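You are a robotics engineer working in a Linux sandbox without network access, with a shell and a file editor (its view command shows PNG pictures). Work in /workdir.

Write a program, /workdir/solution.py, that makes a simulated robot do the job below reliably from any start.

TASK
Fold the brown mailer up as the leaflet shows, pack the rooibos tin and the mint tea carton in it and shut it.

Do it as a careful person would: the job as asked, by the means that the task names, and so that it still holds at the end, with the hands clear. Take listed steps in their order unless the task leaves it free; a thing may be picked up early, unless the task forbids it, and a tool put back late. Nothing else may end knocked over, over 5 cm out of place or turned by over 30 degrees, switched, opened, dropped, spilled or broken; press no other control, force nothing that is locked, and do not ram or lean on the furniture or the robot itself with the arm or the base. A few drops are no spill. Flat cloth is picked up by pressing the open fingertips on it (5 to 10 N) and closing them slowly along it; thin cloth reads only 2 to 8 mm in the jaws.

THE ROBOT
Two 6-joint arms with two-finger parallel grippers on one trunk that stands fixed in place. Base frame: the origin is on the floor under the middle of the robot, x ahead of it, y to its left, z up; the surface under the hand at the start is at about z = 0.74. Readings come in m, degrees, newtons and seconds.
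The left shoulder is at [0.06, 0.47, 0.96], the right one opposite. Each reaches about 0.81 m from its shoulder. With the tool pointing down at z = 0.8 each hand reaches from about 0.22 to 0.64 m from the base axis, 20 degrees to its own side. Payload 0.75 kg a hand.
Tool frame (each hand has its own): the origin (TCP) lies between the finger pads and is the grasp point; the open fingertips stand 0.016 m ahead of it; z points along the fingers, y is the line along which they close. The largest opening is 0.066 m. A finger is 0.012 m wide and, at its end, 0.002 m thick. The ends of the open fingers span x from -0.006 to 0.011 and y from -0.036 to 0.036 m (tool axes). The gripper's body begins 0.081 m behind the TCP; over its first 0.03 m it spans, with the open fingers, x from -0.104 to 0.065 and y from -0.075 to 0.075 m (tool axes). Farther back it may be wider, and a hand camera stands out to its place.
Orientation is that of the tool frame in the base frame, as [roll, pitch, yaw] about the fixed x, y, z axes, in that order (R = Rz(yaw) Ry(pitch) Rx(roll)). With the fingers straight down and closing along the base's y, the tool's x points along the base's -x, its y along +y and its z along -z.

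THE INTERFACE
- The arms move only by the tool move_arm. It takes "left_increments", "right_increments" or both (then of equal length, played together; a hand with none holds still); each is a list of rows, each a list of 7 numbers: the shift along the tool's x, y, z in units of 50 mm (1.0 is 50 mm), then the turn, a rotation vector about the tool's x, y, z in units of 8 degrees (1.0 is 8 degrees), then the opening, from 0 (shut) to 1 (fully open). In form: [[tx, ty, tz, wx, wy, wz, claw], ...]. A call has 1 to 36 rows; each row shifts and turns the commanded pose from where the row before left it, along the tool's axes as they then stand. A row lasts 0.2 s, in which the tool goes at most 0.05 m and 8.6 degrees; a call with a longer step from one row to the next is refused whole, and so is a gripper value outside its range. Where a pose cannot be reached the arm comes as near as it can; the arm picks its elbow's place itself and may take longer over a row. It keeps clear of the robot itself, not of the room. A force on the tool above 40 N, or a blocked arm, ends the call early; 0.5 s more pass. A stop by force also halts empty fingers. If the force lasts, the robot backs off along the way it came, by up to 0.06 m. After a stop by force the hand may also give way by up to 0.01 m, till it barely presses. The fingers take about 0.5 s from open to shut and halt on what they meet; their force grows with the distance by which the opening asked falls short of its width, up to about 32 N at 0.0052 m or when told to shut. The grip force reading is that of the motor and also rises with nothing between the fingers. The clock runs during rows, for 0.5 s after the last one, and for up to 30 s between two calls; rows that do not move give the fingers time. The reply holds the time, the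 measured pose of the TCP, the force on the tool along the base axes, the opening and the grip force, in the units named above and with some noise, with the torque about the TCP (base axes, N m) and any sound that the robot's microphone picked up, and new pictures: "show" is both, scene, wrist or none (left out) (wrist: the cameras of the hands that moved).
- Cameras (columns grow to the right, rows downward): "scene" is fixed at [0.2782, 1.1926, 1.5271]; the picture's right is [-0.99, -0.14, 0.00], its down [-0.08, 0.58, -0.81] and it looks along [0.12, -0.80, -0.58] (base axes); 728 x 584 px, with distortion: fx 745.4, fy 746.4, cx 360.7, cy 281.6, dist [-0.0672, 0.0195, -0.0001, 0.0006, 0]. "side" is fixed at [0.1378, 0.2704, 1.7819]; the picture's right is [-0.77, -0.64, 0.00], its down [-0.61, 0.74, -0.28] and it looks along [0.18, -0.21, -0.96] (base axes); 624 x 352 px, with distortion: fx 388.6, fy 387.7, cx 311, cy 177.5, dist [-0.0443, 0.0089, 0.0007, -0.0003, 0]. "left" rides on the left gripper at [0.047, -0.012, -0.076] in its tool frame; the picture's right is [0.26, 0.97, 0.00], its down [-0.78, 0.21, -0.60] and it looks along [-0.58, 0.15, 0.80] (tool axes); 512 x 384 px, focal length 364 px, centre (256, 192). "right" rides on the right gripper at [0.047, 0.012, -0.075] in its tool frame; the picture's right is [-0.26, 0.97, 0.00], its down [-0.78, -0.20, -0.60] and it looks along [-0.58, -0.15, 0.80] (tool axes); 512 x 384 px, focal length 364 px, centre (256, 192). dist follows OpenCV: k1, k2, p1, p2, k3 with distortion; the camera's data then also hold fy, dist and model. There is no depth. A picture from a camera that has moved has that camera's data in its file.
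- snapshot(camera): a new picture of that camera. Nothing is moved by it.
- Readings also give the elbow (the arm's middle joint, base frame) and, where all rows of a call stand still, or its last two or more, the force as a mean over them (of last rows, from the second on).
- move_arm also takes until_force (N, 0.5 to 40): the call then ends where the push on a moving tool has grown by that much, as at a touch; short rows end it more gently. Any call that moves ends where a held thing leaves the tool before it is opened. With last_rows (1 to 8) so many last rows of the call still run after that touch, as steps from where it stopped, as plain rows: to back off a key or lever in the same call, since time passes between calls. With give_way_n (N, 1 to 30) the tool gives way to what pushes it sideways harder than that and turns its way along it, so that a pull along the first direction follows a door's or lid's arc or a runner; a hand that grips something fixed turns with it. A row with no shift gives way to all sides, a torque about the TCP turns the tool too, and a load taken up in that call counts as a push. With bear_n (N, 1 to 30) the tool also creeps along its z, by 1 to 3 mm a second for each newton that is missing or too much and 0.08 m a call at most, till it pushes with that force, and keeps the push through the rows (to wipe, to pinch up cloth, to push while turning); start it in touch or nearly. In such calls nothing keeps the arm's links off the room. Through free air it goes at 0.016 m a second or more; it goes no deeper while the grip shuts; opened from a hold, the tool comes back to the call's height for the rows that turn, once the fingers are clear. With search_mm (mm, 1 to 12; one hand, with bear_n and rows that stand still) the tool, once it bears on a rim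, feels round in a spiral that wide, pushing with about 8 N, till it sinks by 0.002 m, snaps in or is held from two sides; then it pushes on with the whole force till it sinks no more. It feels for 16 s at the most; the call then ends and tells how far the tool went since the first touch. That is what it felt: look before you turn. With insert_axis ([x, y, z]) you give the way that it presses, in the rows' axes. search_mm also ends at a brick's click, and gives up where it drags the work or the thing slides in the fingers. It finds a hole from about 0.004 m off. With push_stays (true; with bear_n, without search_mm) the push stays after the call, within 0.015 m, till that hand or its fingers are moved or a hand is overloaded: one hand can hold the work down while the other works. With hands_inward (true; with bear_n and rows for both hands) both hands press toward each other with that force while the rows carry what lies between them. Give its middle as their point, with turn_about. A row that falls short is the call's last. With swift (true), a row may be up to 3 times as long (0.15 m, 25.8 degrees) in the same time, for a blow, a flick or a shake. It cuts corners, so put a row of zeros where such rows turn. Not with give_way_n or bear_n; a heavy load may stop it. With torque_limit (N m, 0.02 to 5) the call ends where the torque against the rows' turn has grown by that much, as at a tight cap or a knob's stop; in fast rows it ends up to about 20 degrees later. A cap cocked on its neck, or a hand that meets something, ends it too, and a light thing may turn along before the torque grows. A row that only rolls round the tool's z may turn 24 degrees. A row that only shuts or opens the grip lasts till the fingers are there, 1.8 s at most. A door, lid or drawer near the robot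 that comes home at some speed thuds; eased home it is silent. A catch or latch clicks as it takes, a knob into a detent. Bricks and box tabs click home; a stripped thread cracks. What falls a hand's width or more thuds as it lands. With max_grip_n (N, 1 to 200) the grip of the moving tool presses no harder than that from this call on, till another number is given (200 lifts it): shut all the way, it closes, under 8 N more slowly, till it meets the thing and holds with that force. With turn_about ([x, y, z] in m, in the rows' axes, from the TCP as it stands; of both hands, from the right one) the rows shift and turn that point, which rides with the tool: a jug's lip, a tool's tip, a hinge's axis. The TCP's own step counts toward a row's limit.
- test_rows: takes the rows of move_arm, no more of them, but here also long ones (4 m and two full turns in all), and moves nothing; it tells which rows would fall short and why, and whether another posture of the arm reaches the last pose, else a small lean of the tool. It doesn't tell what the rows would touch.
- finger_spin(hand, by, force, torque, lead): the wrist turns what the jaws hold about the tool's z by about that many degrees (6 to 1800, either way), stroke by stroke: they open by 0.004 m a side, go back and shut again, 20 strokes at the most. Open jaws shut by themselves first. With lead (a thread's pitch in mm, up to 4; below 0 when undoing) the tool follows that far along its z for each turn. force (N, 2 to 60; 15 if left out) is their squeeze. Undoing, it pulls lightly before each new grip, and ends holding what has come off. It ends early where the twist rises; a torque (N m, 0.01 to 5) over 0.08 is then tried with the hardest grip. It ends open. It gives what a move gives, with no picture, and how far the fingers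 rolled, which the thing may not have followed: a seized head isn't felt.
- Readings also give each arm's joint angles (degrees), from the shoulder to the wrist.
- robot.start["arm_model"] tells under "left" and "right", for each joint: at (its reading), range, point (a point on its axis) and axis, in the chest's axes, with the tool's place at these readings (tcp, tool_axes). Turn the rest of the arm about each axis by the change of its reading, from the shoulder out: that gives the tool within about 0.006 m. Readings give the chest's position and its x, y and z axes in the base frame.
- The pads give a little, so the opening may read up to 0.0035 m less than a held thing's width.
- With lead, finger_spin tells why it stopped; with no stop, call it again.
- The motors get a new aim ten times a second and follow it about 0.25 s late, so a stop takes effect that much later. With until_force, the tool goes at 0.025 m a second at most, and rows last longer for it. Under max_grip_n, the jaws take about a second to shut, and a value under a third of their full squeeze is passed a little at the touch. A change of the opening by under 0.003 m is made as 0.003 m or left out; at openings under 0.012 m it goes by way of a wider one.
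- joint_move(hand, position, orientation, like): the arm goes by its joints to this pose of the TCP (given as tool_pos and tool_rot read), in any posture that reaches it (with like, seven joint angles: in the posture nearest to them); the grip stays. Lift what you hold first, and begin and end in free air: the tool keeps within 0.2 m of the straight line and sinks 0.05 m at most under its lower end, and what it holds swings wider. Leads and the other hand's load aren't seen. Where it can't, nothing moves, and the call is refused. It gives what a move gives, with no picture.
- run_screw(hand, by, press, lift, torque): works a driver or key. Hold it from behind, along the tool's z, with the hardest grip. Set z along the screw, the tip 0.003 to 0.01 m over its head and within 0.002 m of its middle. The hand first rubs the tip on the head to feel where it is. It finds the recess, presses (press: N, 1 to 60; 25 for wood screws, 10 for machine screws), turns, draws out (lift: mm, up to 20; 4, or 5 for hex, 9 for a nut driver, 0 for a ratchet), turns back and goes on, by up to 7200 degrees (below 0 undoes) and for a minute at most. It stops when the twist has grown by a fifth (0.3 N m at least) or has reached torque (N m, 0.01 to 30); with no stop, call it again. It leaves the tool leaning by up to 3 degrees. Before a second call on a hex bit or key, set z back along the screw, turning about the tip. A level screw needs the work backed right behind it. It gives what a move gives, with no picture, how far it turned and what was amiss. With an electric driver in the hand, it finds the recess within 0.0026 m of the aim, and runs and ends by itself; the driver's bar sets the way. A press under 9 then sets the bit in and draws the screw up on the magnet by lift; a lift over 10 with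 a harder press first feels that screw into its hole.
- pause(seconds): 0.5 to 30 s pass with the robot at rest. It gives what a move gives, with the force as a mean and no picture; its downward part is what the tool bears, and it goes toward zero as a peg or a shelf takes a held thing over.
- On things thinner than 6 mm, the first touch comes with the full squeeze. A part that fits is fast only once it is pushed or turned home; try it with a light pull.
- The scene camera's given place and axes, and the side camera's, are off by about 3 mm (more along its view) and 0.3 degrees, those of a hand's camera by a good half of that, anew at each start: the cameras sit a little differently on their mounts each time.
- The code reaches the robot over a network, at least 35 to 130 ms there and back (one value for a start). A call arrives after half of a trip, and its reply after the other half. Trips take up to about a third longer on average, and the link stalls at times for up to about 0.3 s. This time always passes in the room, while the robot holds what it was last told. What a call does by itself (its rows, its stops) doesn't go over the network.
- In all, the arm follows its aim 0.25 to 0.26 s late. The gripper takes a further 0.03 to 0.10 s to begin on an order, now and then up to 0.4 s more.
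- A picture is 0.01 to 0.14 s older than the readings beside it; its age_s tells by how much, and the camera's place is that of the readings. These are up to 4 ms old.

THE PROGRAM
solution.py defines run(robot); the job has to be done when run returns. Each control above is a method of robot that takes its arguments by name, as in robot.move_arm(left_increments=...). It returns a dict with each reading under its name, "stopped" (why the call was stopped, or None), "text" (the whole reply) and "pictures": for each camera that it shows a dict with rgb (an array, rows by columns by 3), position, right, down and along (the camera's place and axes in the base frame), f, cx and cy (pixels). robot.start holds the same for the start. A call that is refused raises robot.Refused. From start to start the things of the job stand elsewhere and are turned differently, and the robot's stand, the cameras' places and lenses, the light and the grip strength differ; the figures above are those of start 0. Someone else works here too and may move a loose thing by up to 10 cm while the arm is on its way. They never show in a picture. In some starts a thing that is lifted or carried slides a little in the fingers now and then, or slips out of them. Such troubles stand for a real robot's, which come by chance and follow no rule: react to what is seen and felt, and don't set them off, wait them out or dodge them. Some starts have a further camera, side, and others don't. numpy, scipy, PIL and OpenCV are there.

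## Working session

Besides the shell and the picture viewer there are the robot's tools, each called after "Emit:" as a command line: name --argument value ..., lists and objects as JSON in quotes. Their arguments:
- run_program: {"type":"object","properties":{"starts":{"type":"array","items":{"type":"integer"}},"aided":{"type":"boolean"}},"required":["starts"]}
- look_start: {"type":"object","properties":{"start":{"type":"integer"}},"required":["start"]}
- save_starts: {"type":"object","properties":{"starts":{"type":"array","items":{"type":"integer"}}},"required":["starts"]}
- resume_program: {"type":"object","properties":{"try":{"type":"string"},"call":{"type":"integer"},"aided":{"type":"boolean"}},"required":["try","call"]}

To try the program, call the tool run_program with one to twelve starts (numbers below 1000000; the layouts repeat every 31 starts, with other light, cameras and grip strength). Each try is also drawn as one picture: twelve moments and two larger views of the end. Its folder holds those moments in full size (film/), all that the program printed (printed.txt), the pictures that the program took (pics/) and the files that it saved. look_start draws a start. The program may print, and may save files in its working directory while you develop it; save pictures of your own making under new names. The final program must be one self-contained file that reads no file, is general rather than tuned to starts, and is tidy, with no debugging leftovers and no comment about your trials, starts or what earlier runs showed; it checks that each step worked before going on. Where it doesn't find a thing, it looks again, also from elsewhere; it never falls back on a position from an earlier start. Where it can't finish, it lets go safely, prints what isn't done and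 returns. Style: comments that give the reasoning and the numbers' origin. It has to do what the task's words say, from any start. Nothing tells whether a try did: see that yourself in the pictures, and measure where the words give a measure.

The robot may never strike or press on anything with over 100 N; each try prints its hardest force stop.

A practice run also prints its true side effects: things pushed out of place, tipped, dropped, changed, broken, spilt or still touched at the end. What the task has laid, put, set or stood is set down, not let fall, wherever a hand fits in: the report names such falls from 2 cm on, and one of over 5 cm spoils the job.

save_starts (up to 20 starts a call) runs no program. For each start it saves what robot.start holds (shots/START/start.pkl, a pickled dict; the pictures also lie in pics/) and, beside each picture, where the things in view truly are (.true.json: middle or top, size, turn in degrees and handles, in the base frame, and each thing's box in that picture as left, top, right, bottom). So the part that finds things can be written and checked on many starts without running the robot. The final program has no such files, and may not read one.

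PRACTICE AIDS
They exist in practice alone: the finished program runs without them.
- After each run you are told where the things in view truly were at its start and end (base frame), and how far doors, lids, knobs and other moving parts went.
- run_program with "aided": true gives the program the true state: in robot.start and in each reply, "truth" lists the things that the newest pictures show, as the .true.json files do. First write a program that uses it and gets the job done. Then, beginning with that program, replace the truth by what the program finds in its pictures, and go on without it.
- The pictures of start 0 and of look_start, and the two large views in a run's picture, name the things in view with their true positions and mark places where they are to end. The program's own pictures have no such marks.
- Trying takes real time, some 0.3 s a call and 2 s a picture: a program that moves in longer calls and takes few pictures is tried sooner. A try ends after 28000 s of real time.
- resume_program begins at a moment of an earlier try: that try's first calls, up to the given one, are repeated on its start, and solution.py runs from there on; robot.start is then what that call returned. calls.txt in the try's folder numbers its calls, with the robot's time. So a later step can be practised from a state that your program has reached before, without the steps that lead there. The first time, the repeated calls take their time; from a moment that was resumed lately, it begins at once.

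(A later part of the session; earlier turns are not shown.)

```bash
cd /workdir && cat runs/092*/out.txt | sed -E 's/Ltop=[^ ]* Linner=[^ ]*//; s/Rtop=[^ ]* Rinner=[^ ]*//' | cut -c1-170 | grep -vE "watch|look_in|fold_wing"
```

```text
== pack the rooibos tin from #226 t=0
#227 draw_out<locate l 225 201 66 w0.0 | rooi(609 195 0 180) mint(542 -437 0 -166) box(374 0 -1) Rtop=80 Router=90 Rinner=99 Rbear=90 Rfear=90 Lbear=90 Ltop=81 Louter=90 
#228 draw_out<locate l 157 197 103 e 0 -4 -0 w0.0 | rooi(541 193 0 180)
#229 locate<take l 186 198 127 w66.0
#230 locate<take l 186 199 110 w66.0
#232 take<move l 154 192 52 e -4 -3 2 w66.0 | Lfear=90
#234 take<move l 156 192 24 e -1 -2 4 w66.0
#235 take<move l 156 190 23 e -1 -4 3 w49.2
#236 carry<move l -6 30 85 w49.2 | rooi(377 32 61 180) front=89 back=89
#237 carry<set_down l -3 34 27 e -1 2 4 w49.2 | rooi(379 36 3 180)
#238 set_down<move l -2 32 28 e 1 0 5 w57.0
#239 set_down<move l -3 30 57 e -0 -2 4 w57.0
  look ok le+ri+sc mis 0.00 1s box(375 3 -0) err(1 3 1)
== pack the mint tea carton from #246 t=660
#247 locate<take r 149 441 109 w66.0
#249 take<move r 182 429 50 w66.0
#251 take<move r 179 431 19 w66.0
#252 take<move r 181 430 21 w44.8
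#253 carry<move r -30 111 114 w44.8 | mint(353 -112 95 -1)
#254 carry<move r -2 34 82 e 4 2 -1 w44.8 | mint(382 -35 63 -1)
#255 carry<set_down r 1 36 22 e 3 4 -1 w44.8 | mint(385 -36 3 -1)
#256 set_down<move r 4 29 26 e 7 -3 3 w53.2
#257 set_down<move r 1 29 52 e 3 -3 -2 w53.2
  look ok le+ri+sc mis 0.00 1s box(375 3 -0) err(1 3 1)
== fold the tuck flap from #264 t=695
#265 hold_tray<crease_tuck r -18 0 58 e 5 0 -2 w66.0
#266 hold<hold_tray r -16 1 35 e 5 1 -1 w65.8
#267 hold<hold_tray r -16 1 35 e 4 1 -1 w65.6
#268 crease_tuck l 60 76 208 w1.8
#269 crease_tuck l 61 76 208 w1.8
#270 crease_tuck l 28 75 164 w1.8 | tuck=107
#271 crease_tuck l 8 195 203 w29.8 | box(376 -1 -1)
#272 crease_tuck r 2 250 118 w66.0 | tuck=59
  look ok le+ri+sc mis 0.00 1s box(376 2 -1) err(0 3 -0) tuck=60
== fold the left wing in from #276 t=740
#278 hold<hold_tray r -16 1 35 e 4 1 -1 w66.0
#279 hold<hold_tray r -18 2 35 w65.6
  look ok le+ri+sc mis 0.00 1s box(376 1 -1) err(1 3 1) Lwing=97/99
== fold the right wing in from #287 t=776
#289 hold<hold_tray l -20 1 37 w65.8
  look ok le+ri+sc mis 0.00 1s box(376 1 -1) err(1 3 1) Rwing=100/99
== crease the lid from #297 t=812
#298 lean_lid l -1 2 184 w65.8 | tuck=62 lid=22 back=91
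#299 lean_lid l -64 -0 112 w66.0 | box(378 -3 -2) lid=69
#300 lean_lid l -25 159 195 w66.0 | tuck=59
  look ok le+ri+sc mis 0.00 1s box(379 0 -2) err(1 3 0) lid=43 tuck=59
== shut the lid from #304 t=838
#305 curl_tuck<shut_lid l 97 128 83 e 1 -2 3 w66.0 r -19 9 162 e 1 0 -4 w44.8 | lid=40
#306 curl_tuck<shut_lid l 73 8 52 w66.0 r -18 7 149 e 2 -2 -5 w44.8 | rooi(384 32 3 179) mint(388 -40 3 -1) box(381 -3 -2) lid=44
#307 curl_tuck<shut_lid l 73 8 52 w66.0 r -22 8 145 w42.0 | tuck=76 lid=46
#308 curl_tuck<shut_lid l 72 9 52 w66.0 r -28 6 141 w36.8 | tuck=88
#309 curl_tuck<shut_lid l 72 10 52 w66.0 r -34 5 131 w34.2 | tuck=102 lid=53
#310 curl_tuck<shut_lid l 72 10 53 e 1 0 4 w66.0 r -39 5 121 e -2 -1 -3 w31.6 | tuck=109 lid=59
#311 curl_tuck<shut_lid l 72 10 54 e 1 -0 5 w66.0 r -42 8 110 e 1 1 -3 w32.2 | rooi(383 31 3 -180) box(380 -4 0) tuck=113
#312 curl_tuck<shut_lid l 72 9 55 e 0 -1 5 w66.0 r -46 9 97 e 4 2 -4 w30.0 | lid=67
#313 curl_tuck<shut_lid l 75 8 58 e 3 -2 9 w66.0 r -53 -3 95 e 6 -0 -3 w50.0 | rooi(381 35 3 -180) box(378 -1 1) tuck=102 lid=72
#314 shut_lid r -55 -3 124 e 5 -0 -1 w50.0 | lid=92 tuck=88
#315 shut_lid l 97 128 79 w66.0
  look ok le+ri+sc mis 0.00 2s box(377 4 1) err(-1 5 -0) lid=93 tuck=90
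done: the mailer is folded, packed and shut
real 10:29:27 154
```

```bash
cd /workdir; ls; wc -l src/*.py; cat tools/build.py
```

```text
dev
keep
pics
runs
shots
solution.py
src
start0
tmp
tools
   137 src/1_geometry.py
   115 src/2_arm.py
   134 src/3_card.py
   429 src/4_sight.py
   315 src/5_motion.py
   478 src/6_fold.py
   372 src/7_pack.py
    99 src/8_job.py
  2079 total
# build.py [final] [resume=RUN:CALL] [spy=func:rows,...] [until=text] [extra=file]
import sys,glob,pickle,base64
A=dict((a.split('=',1)+[''])[:2] for a in sys.argv[1:])
src=''.join(open(f).read() for f in sorted(glob.glob('/workdir/src/[1-8]_*.py')))
if 'final' not in A:
    st=arm=None
    if 'resume' in A:
        run,n=A['resume'].split(':'); R=sorted(glob.glob(f'/workdir/runs/{run}*'))[0]
        st=base64.b64encode([l for l in pickle.load(open(R+'/log.pkl','rb')) if l['n']==int(n)][0]['state']).decode()
        arm=pickle.load(open(f"/workdir/shots/{int(R.split('start')[1].split('_')[0])%31}/start.pkl",'rb'))['arm_model']
    spy={k:int(v) for k,v in (x.split(':') for x in A.get('spy','').split(',') if x)}
    if 'tries' in A: src=src.replace('            for _ in range(5):\n                if not done():','            for _ in range(%s):\n                if not done():'%A['tries'])
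    if 'extra' in A: src+='\n'+open(A['extra']).read()
    src+=open('/workdir/dev/hook.py').read()+f"STATE={st!r}\nARM={arm!r}\nSPY={spy!r}\nUNTIL={A.get('until')!r}\n"
compile(src,'solution.py','exec'); open('/workdir/solution.py','w').write(src)
```

```bash
cd /workdir; cat src/1_geometry.py src/2_arm.py src/3_card.py
```

```text
"""Folds a die-cut mailer, packs the rooibos tin and the mint tea carton in it, and shuts it.

The mailer is modelled as rigid panels on hinges. One filter fits its pose and hinge angles, and the
errors of the arms' readings, to the pictures. Every fold is a path given in the mailer's own frame;
it is followed by a look, and is repeated if the look shows that it has not held.

Lengths are in metres and angles in degrees, unless a name or a comment says otherwise.
"""
import re
from contextlib import suppress
from itertools import combinations

import cv2
import numpy as np
from scipy.ndimage import map_coordinates
from scipy.optimize import minimize
from scipy.spatial.transform import Rotation

SIDES = ('left', 'right')
X, Y, Z = np.eye(3)
NO_FORCE = np.zeros(3)
TABLE = 0.74


class Trouble(Exception):
    """A step has gone wrong; it may be tried again."""


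class Unfinished(Exception):
    """A step has failed too often."""


# ---------------------------------------------------------------------------------------------------
# Poses (4 x 4 matrices)
# ---------------------------------------------------------------------------------------------------

def pose(p, R=np.eye(3)):
    T = np.eye(4)
    T[:3, :3], T[:3, 3] = R, p
    return T


def inv(T):
    return pose(-T[:3, :3].T @ T[:3, 3], T[:3, :3].T)


def apply(T, points):
    return np.asarray(points, float) @ T[:3, :3].T + T[:3, 3]


def unit(v):
    return np.asarray(v, float) / np.linalg.norm(v)


def cs(angle):
    return np.cos(np.radians(angle)), np.sin(np.radians(angle))


def rodrigues(vector):
    return cv2.Rodrigues(np.asarray(vector, float))[0]


def turn(axis, angle):
    return rodrigues(unit(axis) * np.radians(angle))


def rotvec(R):
    return Rotation.from_matrix(R).as_rotvec()


def frame(z, x=None, y=None):
    """The rotation with this z axis whose x (or y) axis is nearest to the one given."""
    z = unit(z)
    x = unit(np.cross(y, z)) if x is None else unit(x - z * np.dot(x, z))
    return np.array([x, np.cross(z, x), z]).T


def tilt(azimuth, lean, yaw):
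    """A hand with its fingers down, turned by yaw, then leant so that they point toward the azimuth.

    At yaw 0 the jaws close along y and the camera is on the -x side; at yaw 180 it is on the +x side.
    """
    c, s = cs(azimuth)
    return turn([s, -c, 0], lean) @ turn(Z, yaw) @ np.diag([-1.0, 1.0, -1.0])


def at(p, R, tool_point):
    """The tool's pose with the orientation R that puts a point of the tool at p."""
    return pose(np.asarray(p, float) - R @ tool_point, R)


def on_table(x, y, yaw=0.0):
    return pose([x, y, TABLE], turn(Z, yaw))


def shifted(T, x=0.0, y=0.0, z=0.0):
    return pose(T[:3, 3] + [x, y, z], T[:3, :3])


def backed(T, distance):
    """The pose drawn back along the fingers."""
    return T @ pose([0, 0, -distance])


def nudged(T, twist):
    """The pose moved in its own frame by three shifts and a rotation vector."""
    return T @ pose(twist[:3], rodrigues(twist[3:]))


def between(A, B, t):
    return pose(A[:3, 3] * (1 - t) + B[:3, 3] * t, A[:3, :3] @ rodrigues(rotvec(A[:3, :3].T @ B[:3, :3]) * t))


def gap(A, B):
    """Distance and angle between two poses."""
    return np.linalg.norm(A[:3, 3] - B[:3, 3]), np.degrees(np.linalg.norm(rotvec(A[:3, :3].T @ B[:3, :3])))


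def sign(side):
    return 1 if side == 'left' else -1


def sided(side, T):
    """A pose of the left hand, mirrored if it is meant for the right one."""
    M = np.diag([1.0, sign(side), 1.0, 1.0])
    return M @ T @ M


def blend(table, t):
    """Row t of a table, for any t between its first and last row."""
    return [np.interp(t, np.arange(len(table)), column) for column in np.transpose(table)]


def quarters(first, last):
    """Quarter steps through a table, from just after the row first to the row last."""
    return np.arange(first, last, 0.25) + 0.25


# ---------------------------------------------------------------------------------------------------
# The arms and hands
# ---------------------------------------------------------------------------------------------------

OPEN = 0.066
# The fingers' ends are 16.4 mm ahead of the TCP and span x = -1.7 ... 7.8 mm (measured in the hand
# cameras' pictures). TIP is the middle between them.
TIP = np.array([0.003, 0, 0.0164])
TIP_HALF_WIDTH = 0.0048
# Boxes round the left hand's rail, wrist, bracket and camera, and round one shut finger (mm, tool axes).
BODY_BOXES = np.array([[(-35, -77, -112), (27, 77, -70)], [(-35, -25, -215), (25, 25, -112)],
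                       [(-112, -22, -150), (-35, 22, -93)], [(27, -30, -97), (63, 8, -72)]]) / 1e3
FINGER_BOXES = np.array([[(-26, 5, -70), (24, 32, -40)], [(-18, 3, -40), (17, 22, -10)],
                         [(-10, 0, -10), (13, 12, 16)]]) / 1e3
BOX_EDGES = np.array([p for p in np.ndindex(4, 4, 4) if sum(v in (0, 3) for v in p) >= 2]) / 3
BODY_POINTS = len(BODY_BOXES) * len(BOX_EDGES)
# The plate that carries the arms ends at this x, between these heights.
PLATE_X, PLATE_Z = 0.178, (0.783, 0.833)
# Torque that bends each joint by a radian, from the lag of the readings under known pushes.
STIFFNESS = np.degrees([2.8, 4.6, 4.0, 1.4, 0.9, 0.3])


def pad(finger, opening=OPEN):
    """The end of the inner face of the finger on the tool's +y (1) or -y (-1) side."""
    return TIP + finger * opening / 2 * Y


def hand_boxes(side, opening):
    finger = FINGER_BOXES + opening / 2 * Y
    return np.sort(np.concatenate([BODY_BOXES * [1, sign(side), 1], finger, finger * [1, -1, 1]]), 1)


def hand_points(side, opening):
    """Points on the edges of the hand's boxes; the first BODY_POINTS are not on the fingers."""
    boxes = hand_boxes(side, opening)
    return (boxes[:, None, 0] + BOX_EDGES * (boxes[:, 1] - boxes[:, 0])[:, None]).reshape(-1, 3)


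def distance_to_hand(points, side, T, opening):
    p, boxes = apply(inv(T), points)[:, None], hand_boxes(side, opening)
    return np.maximum(boxes[:, 0] - p, p - boxes[:, 1]).max(2).min()


def distance_to_plate(points):
    return np.max([points[:, 0] - PLATE_X, points[:, 2] - PLATE_Z[1], PLATE_Z[0] - points[:, 2]], 0).min()


class Chain:
    """An arm's kinematics. Joint angles are in radians."""
    JOINTS = [0, 1, 3, 4, 5, 6]  # the third of the seven listed joints never turns

    def __init__(self, model, chest):
        pick = lambda key: np.array(model[key], float)[self.JOINTS]
        self.home, self.limits, self.points = np.radians(pick('at')), np.radians(pick('range')), pick('point') + chest
        self.axes = np.array([unit(a) for a in pick('axis')])
        self.cross = np.array([np.cross(np.eye(3), a) for a in self.axes])
        U, _, V = np.linalg.svd(np.transpose(model['tool_axes']))
        self.tool = pose(np.add(model['tcp'], chest), U @ V)

    def place(self, q):
        """The tool's pose, and a point on each joint's axis and that axis."""
        d = (q - self.home)[:, None, None]
        turns = np.eye(3) + np.sin(d) * self.cross + (1 - np.cos(d)) * (self.cross @ self.cross)
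        R, p, points, axes = np.eye(3), np.zeros(3), np.empty((6, 3)), np.empty((6, 3))
        for i in range(6):
            points[i], axes[i] = R @ self.points[i] + p, R @ self.axes[i]
            R = R @ turns[i]
            p = points[i] - R @ self.points[i]
        return pose(p, R) @ self.tool, points, axes

    def fk(self, q):
        return self.place(q)[0]

    def jacobian(self, q):
        T, points, axes = self.place(q)
        return T, np.vstack([np.cross(axes, T[:3, 3] - points).T, axes.T])

    def ik(self, T, q):
        q = np.array(q, float)
        for _ in range(40):
            now, J = self.jacobian(q)
            error = np.r_[T[:3, 3] - now[:3, 3], rotvec(T[:3, :3] @ now[:3, :3].T)]
            if abs(error).max() < 1e-6:
                break
            step = J.T @ np.linalg.solve(J @ J.T + 1e-6 * np.eye(6), error)
            q += step * min(1, 0.4 / abs(step).max())
        return q

    def posture(self, T):
        """Joint angles for a pose, with the elbow up and the wrist bent down."""
        wrist = T[:3, 3] - 0.2 * T[:3, 2] - self.points[0]
        guesses = [np.array([-np.arctan2(wrist[1], wrist[0]), 0.5, 1.4, 0, 1.2, roll])
                   for roll in np.radians(np.arange(-180, 180, 60))]
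        q = self.ik(T, min(guesses, key=lambda g: gap(self.fk(g), T)[1]))
        if q[4] < 0:
            q[3:] = q[3] + np.pi, -q[4], q[5] + np.pi
        return (q + np.pi) % (2 * np.pi) - np.pi

    def room(self, q):
        """Degrees left to the nearest joint limit."""
        return np.degrees(np.minimum(q - self.limits[:, 0], self.limits[:, 1] - q).min())

    def lead(self, q, way):
        """How far each joint's aim must lead it when it turns up (way 1) or down (-1) against its friction.

        The figures are the lags read in slow free moves. The shoulder's grow with its load, which is
        taken as 0.85 kg at the elbow and 1.25 kg at the wrist.
        """
        points = self.place(q)[1]
        load = np.hypot(*(points[[2, 4]] - points[1])[:, :2].T) @ [0.85, 1.25] * 9.81 - 6.9
        up = np.array([0.17, 0.75 - 0.15 * load, 0.45, 0.15, 0.1, 0.15])
        down = np.array([-0.17, -1.58 - 0.25 * load, -0.48, -0.22, -0.38, -0.12])
        return np.radians((up + down) / 2 + way * (up - down) / 2)


# ---------------------------------------------------------------------------------------------------
# The mailer. Its frame has the origin under the middle of its floor, X toward the lid and Y to the left.
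# ---------------------------------------------------------------------------------------------------

THICK = 0.0028
# Distances of the creases and free edges from the origin in the flat blank, measured in pictures of it.
WALL, FRONT_EDGE, LID, TUCK = 0.0565, 0.119, 0.1195, 0.2292       # along X
EAR, WING, WING_EDGE = 0.095, 0.087, 0.1413                       # along Y
OUTER, TOP, INNER, INNER_EDGE = 0.0983, 0.1614, 0.1681, 0.2286    # along Y


def make_panels():
    """For each panel: its parent, a point on its crease, the crease's axis, and its outline (mm)."""
    def arc(x, y, radius, first, last):
        return [(x + radius * c, y + radius * s) for c, s in map(cs, np.linspace(first, last, 5))]

    def whole(half):
        return half + [(x, -y) for x, y in half[::-1]]

    panels = {'base': (None, None, None, whole([(-56.5, 98.3), (56.5, 98.3)])),
              'front': ('base', -WALL * X, Y, whole(arc(-119, 0, 10, 0, 90) + [(-119, 95), (-56.5, 95)])),
              'back': ('base', WALL * X, -Y, whole([(56.5, 95), (119.5, 95)])),
              'lid': ('back', LID * X, -Y, whole([(119.5, 88), (229.2, 88)])),
              'tuck': ('lid', TUCK * X, -Y, whole([(229.2, 83.3)] + arc(268, 65.3, 18, 90, 0)))}
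    ear = [(59, 95), (59, 142.7), (63, 146.6), (101, 146.6), (115.6, 120.5), (117.5, 95)]
    wing = [(121.7, 88), (126, 101), (137.5, 115.7), (152.5, 130), (168.7, 141.3), (204.5, 141.3), (223, 88)]
    inner = [(53.1, 168.1), (51, 228.6), (40, 228.6), (38, 231.6), (21, 231.6), (19, 228.6)]
    for side in SIDES:
        for name, parent, crease, outline in (
                ('front ear', 'front', EAR, [(-x, y) for x, y in ear]),
                ('back ear', 'back', EAR, ear),
                ('wing', 'lid', WING, wing),
                ('outer', 'base', OUTER, [(-57.5, 98.3), (-57.5, 161.4), (57.5, 161.4), (57.5, 98.3)]),
                ('top', side + ' outer', TOP, [(-53.3, 161.4), (-53.1, 168.1), (53.1, 168.1), (53.3, 161.4)]),
                ('inner', side + ' top', INNER, [(-x, y) for x, y in inner] + inner[::-1])):
            k = sign(side)
            panels[f'{side} {name}'] = (parent, k * crease * Y, k * X, [(x, k * y) for x, y in outline])
    return panels


PANELS = make_panels()
HINGES = list(PANELS)[1:]
OUTLINES = {name: np.c_[np.array(p[3]) / 1e3, np.zeros(len(p[3]))] for name, p in PANELS.items()}
# The four slots in the floor that take the inner walls' tabs (mm).
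SLOTS = [[(x * 18, y * 89.5), (x * 41, y * 89.5), (x * 41, y * 93.5), (x * 18, y * 93.5)]
         for x in (1, -1) for y in (1, -1)]


def fold(radians):
    """Each panel's pose: it takes points of the flat blank (z = 0 in mid-card) to the mailer's frame."""
    poses = {'base': pose(THICK / 2 * Z)}
    for name, angle in zip(HINGES, radians):
        parent, point, axis, _ = PANELS[name]
        R = rodrigues(axis * angle)
        poses[name] = poses[parent] @ pose(point - R @ point, R)
    return poses


def panel(name, **angles):
    """The pose of one panel (the left one of a pair) when the named hinges stand at these angles."""
    poses = fold(np.radians([angles.get(hinge.replace('left ', ''), 0) for hinge in HINGES]))
    return poses.get(name, poses.get('left ' + name))


def make_edges():
    """Points 4 mm apart along the cut edges and creases: panel, hinge (-1: none), point, tangent, outward."""
    rows = []
    for k, (name, (parent, _, _, outline)) in enumerate(PANELS.items()):
        for hole, polygon in [(False, outline)] + [(True, slot) for slot in SLOTS if name == 'base']:
            corners = np.array(polygon, float)
            sense = np.sign(cv2.contourArea(np.float32(corners), True)) * (-1 if hole else 1)
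            for a, b in zip(corners, np.roll(corners, -1, 0)):
                length = np.linalg.norm(b - a)
                if length < 3.5:
                    continue
                along, n = (b - a) / length, max(1, int(length / 4))
                out = np.array([along[1], -along[0]]) * sense
                for p in a + (np.arange(n)[:, None] + 0.5) / n * (b - a):
                    beyond = [other for other in PANELS if other != name and cv2.pointPolygonTest(
                        np.float32(PANELS[other][3]), tuple(map(float, p + 0.7 * out)), False) >= 0]
                    if not beyond:
                        hinge = -1
                    elif parent == beyond[0] or PANELS[beyond[0]][0] == name:
                        hinge = HINGES.index(name if parent == beyond[0] else beyond[0])
                    else:
                        continue
                    rows.append((k, hinge, *p / 1e3, 0, *along, 0, *out, 0))
    return np.array(rows)


def lineage(name):
    return [] if name == 'base' else [name] + lineage(PANELS[name][0])


def half_planes(outline):
    p = cv2.convexHull(np.float32(outline[:, :2]))[:, 0].astype(float)
    along = np.roll(p, -1, 0) - p
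    normals = np.c_[along[:, 1], -along[:, 0]] / np.linalg.norm(along, axis=1)[:, None]
    return normals, (normals * p).sum(1)


EDGES = make_edges()
CARRIES = np.array([[hinge in lineage(name) for hinge in HINGES] for name in PANELS])
HALF_PLANES = {name: half_planes(outline) for name, outline in OUTLINES.items()}


def beyond_outline(name, points):
    """How far points in a panel's plane lie outside it (negative: inside)."""
    normals, offsets = HALF_PLANES[name]
    return (points[:, :2] @ normals.T - offsets).max(1)


def spread_over(name):
    """Points 6 mm apart all over a panel."""
    low, high = OUTLINES[name].min(0), OUTLINES[name].max(0)
    grid = np.stack(np.meshgrid(*(np.linspace(a, b, int((b - a) / 0.006) + 1) for a, b in zip(low, high))), -1)
    return grid.reshape(-1, 3)[beyond_outline(name, grid.reshape(-1, 3)) < 1e-4]


CARD_POINTS = {name: spread_over(name) for name in PANELS}


def first_hit(poses, eye, points, own):
    """How far along the ray from the eye to each point (1: at the point) it first meets another panel."""
    first = np.full(len(points), np.inf)
    for k, (name, T) in enumerate(poses.items()):
        start = apply(inv(T), eye)
        ray = apply(inv(T), points) - start
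        t = (np.sign(start[2]) * THICK / 2 - start[2]) / np.where(abs(ray[:, 2]) < 1e-9, 1e-9, ray[:, 2])
        hit = (t > 0) & (t < first) & (own != k) & (beyond_outline(name, start + t[:, None] * ray) < 0.0005)
        first[hit] = t[hit]
    return first
```

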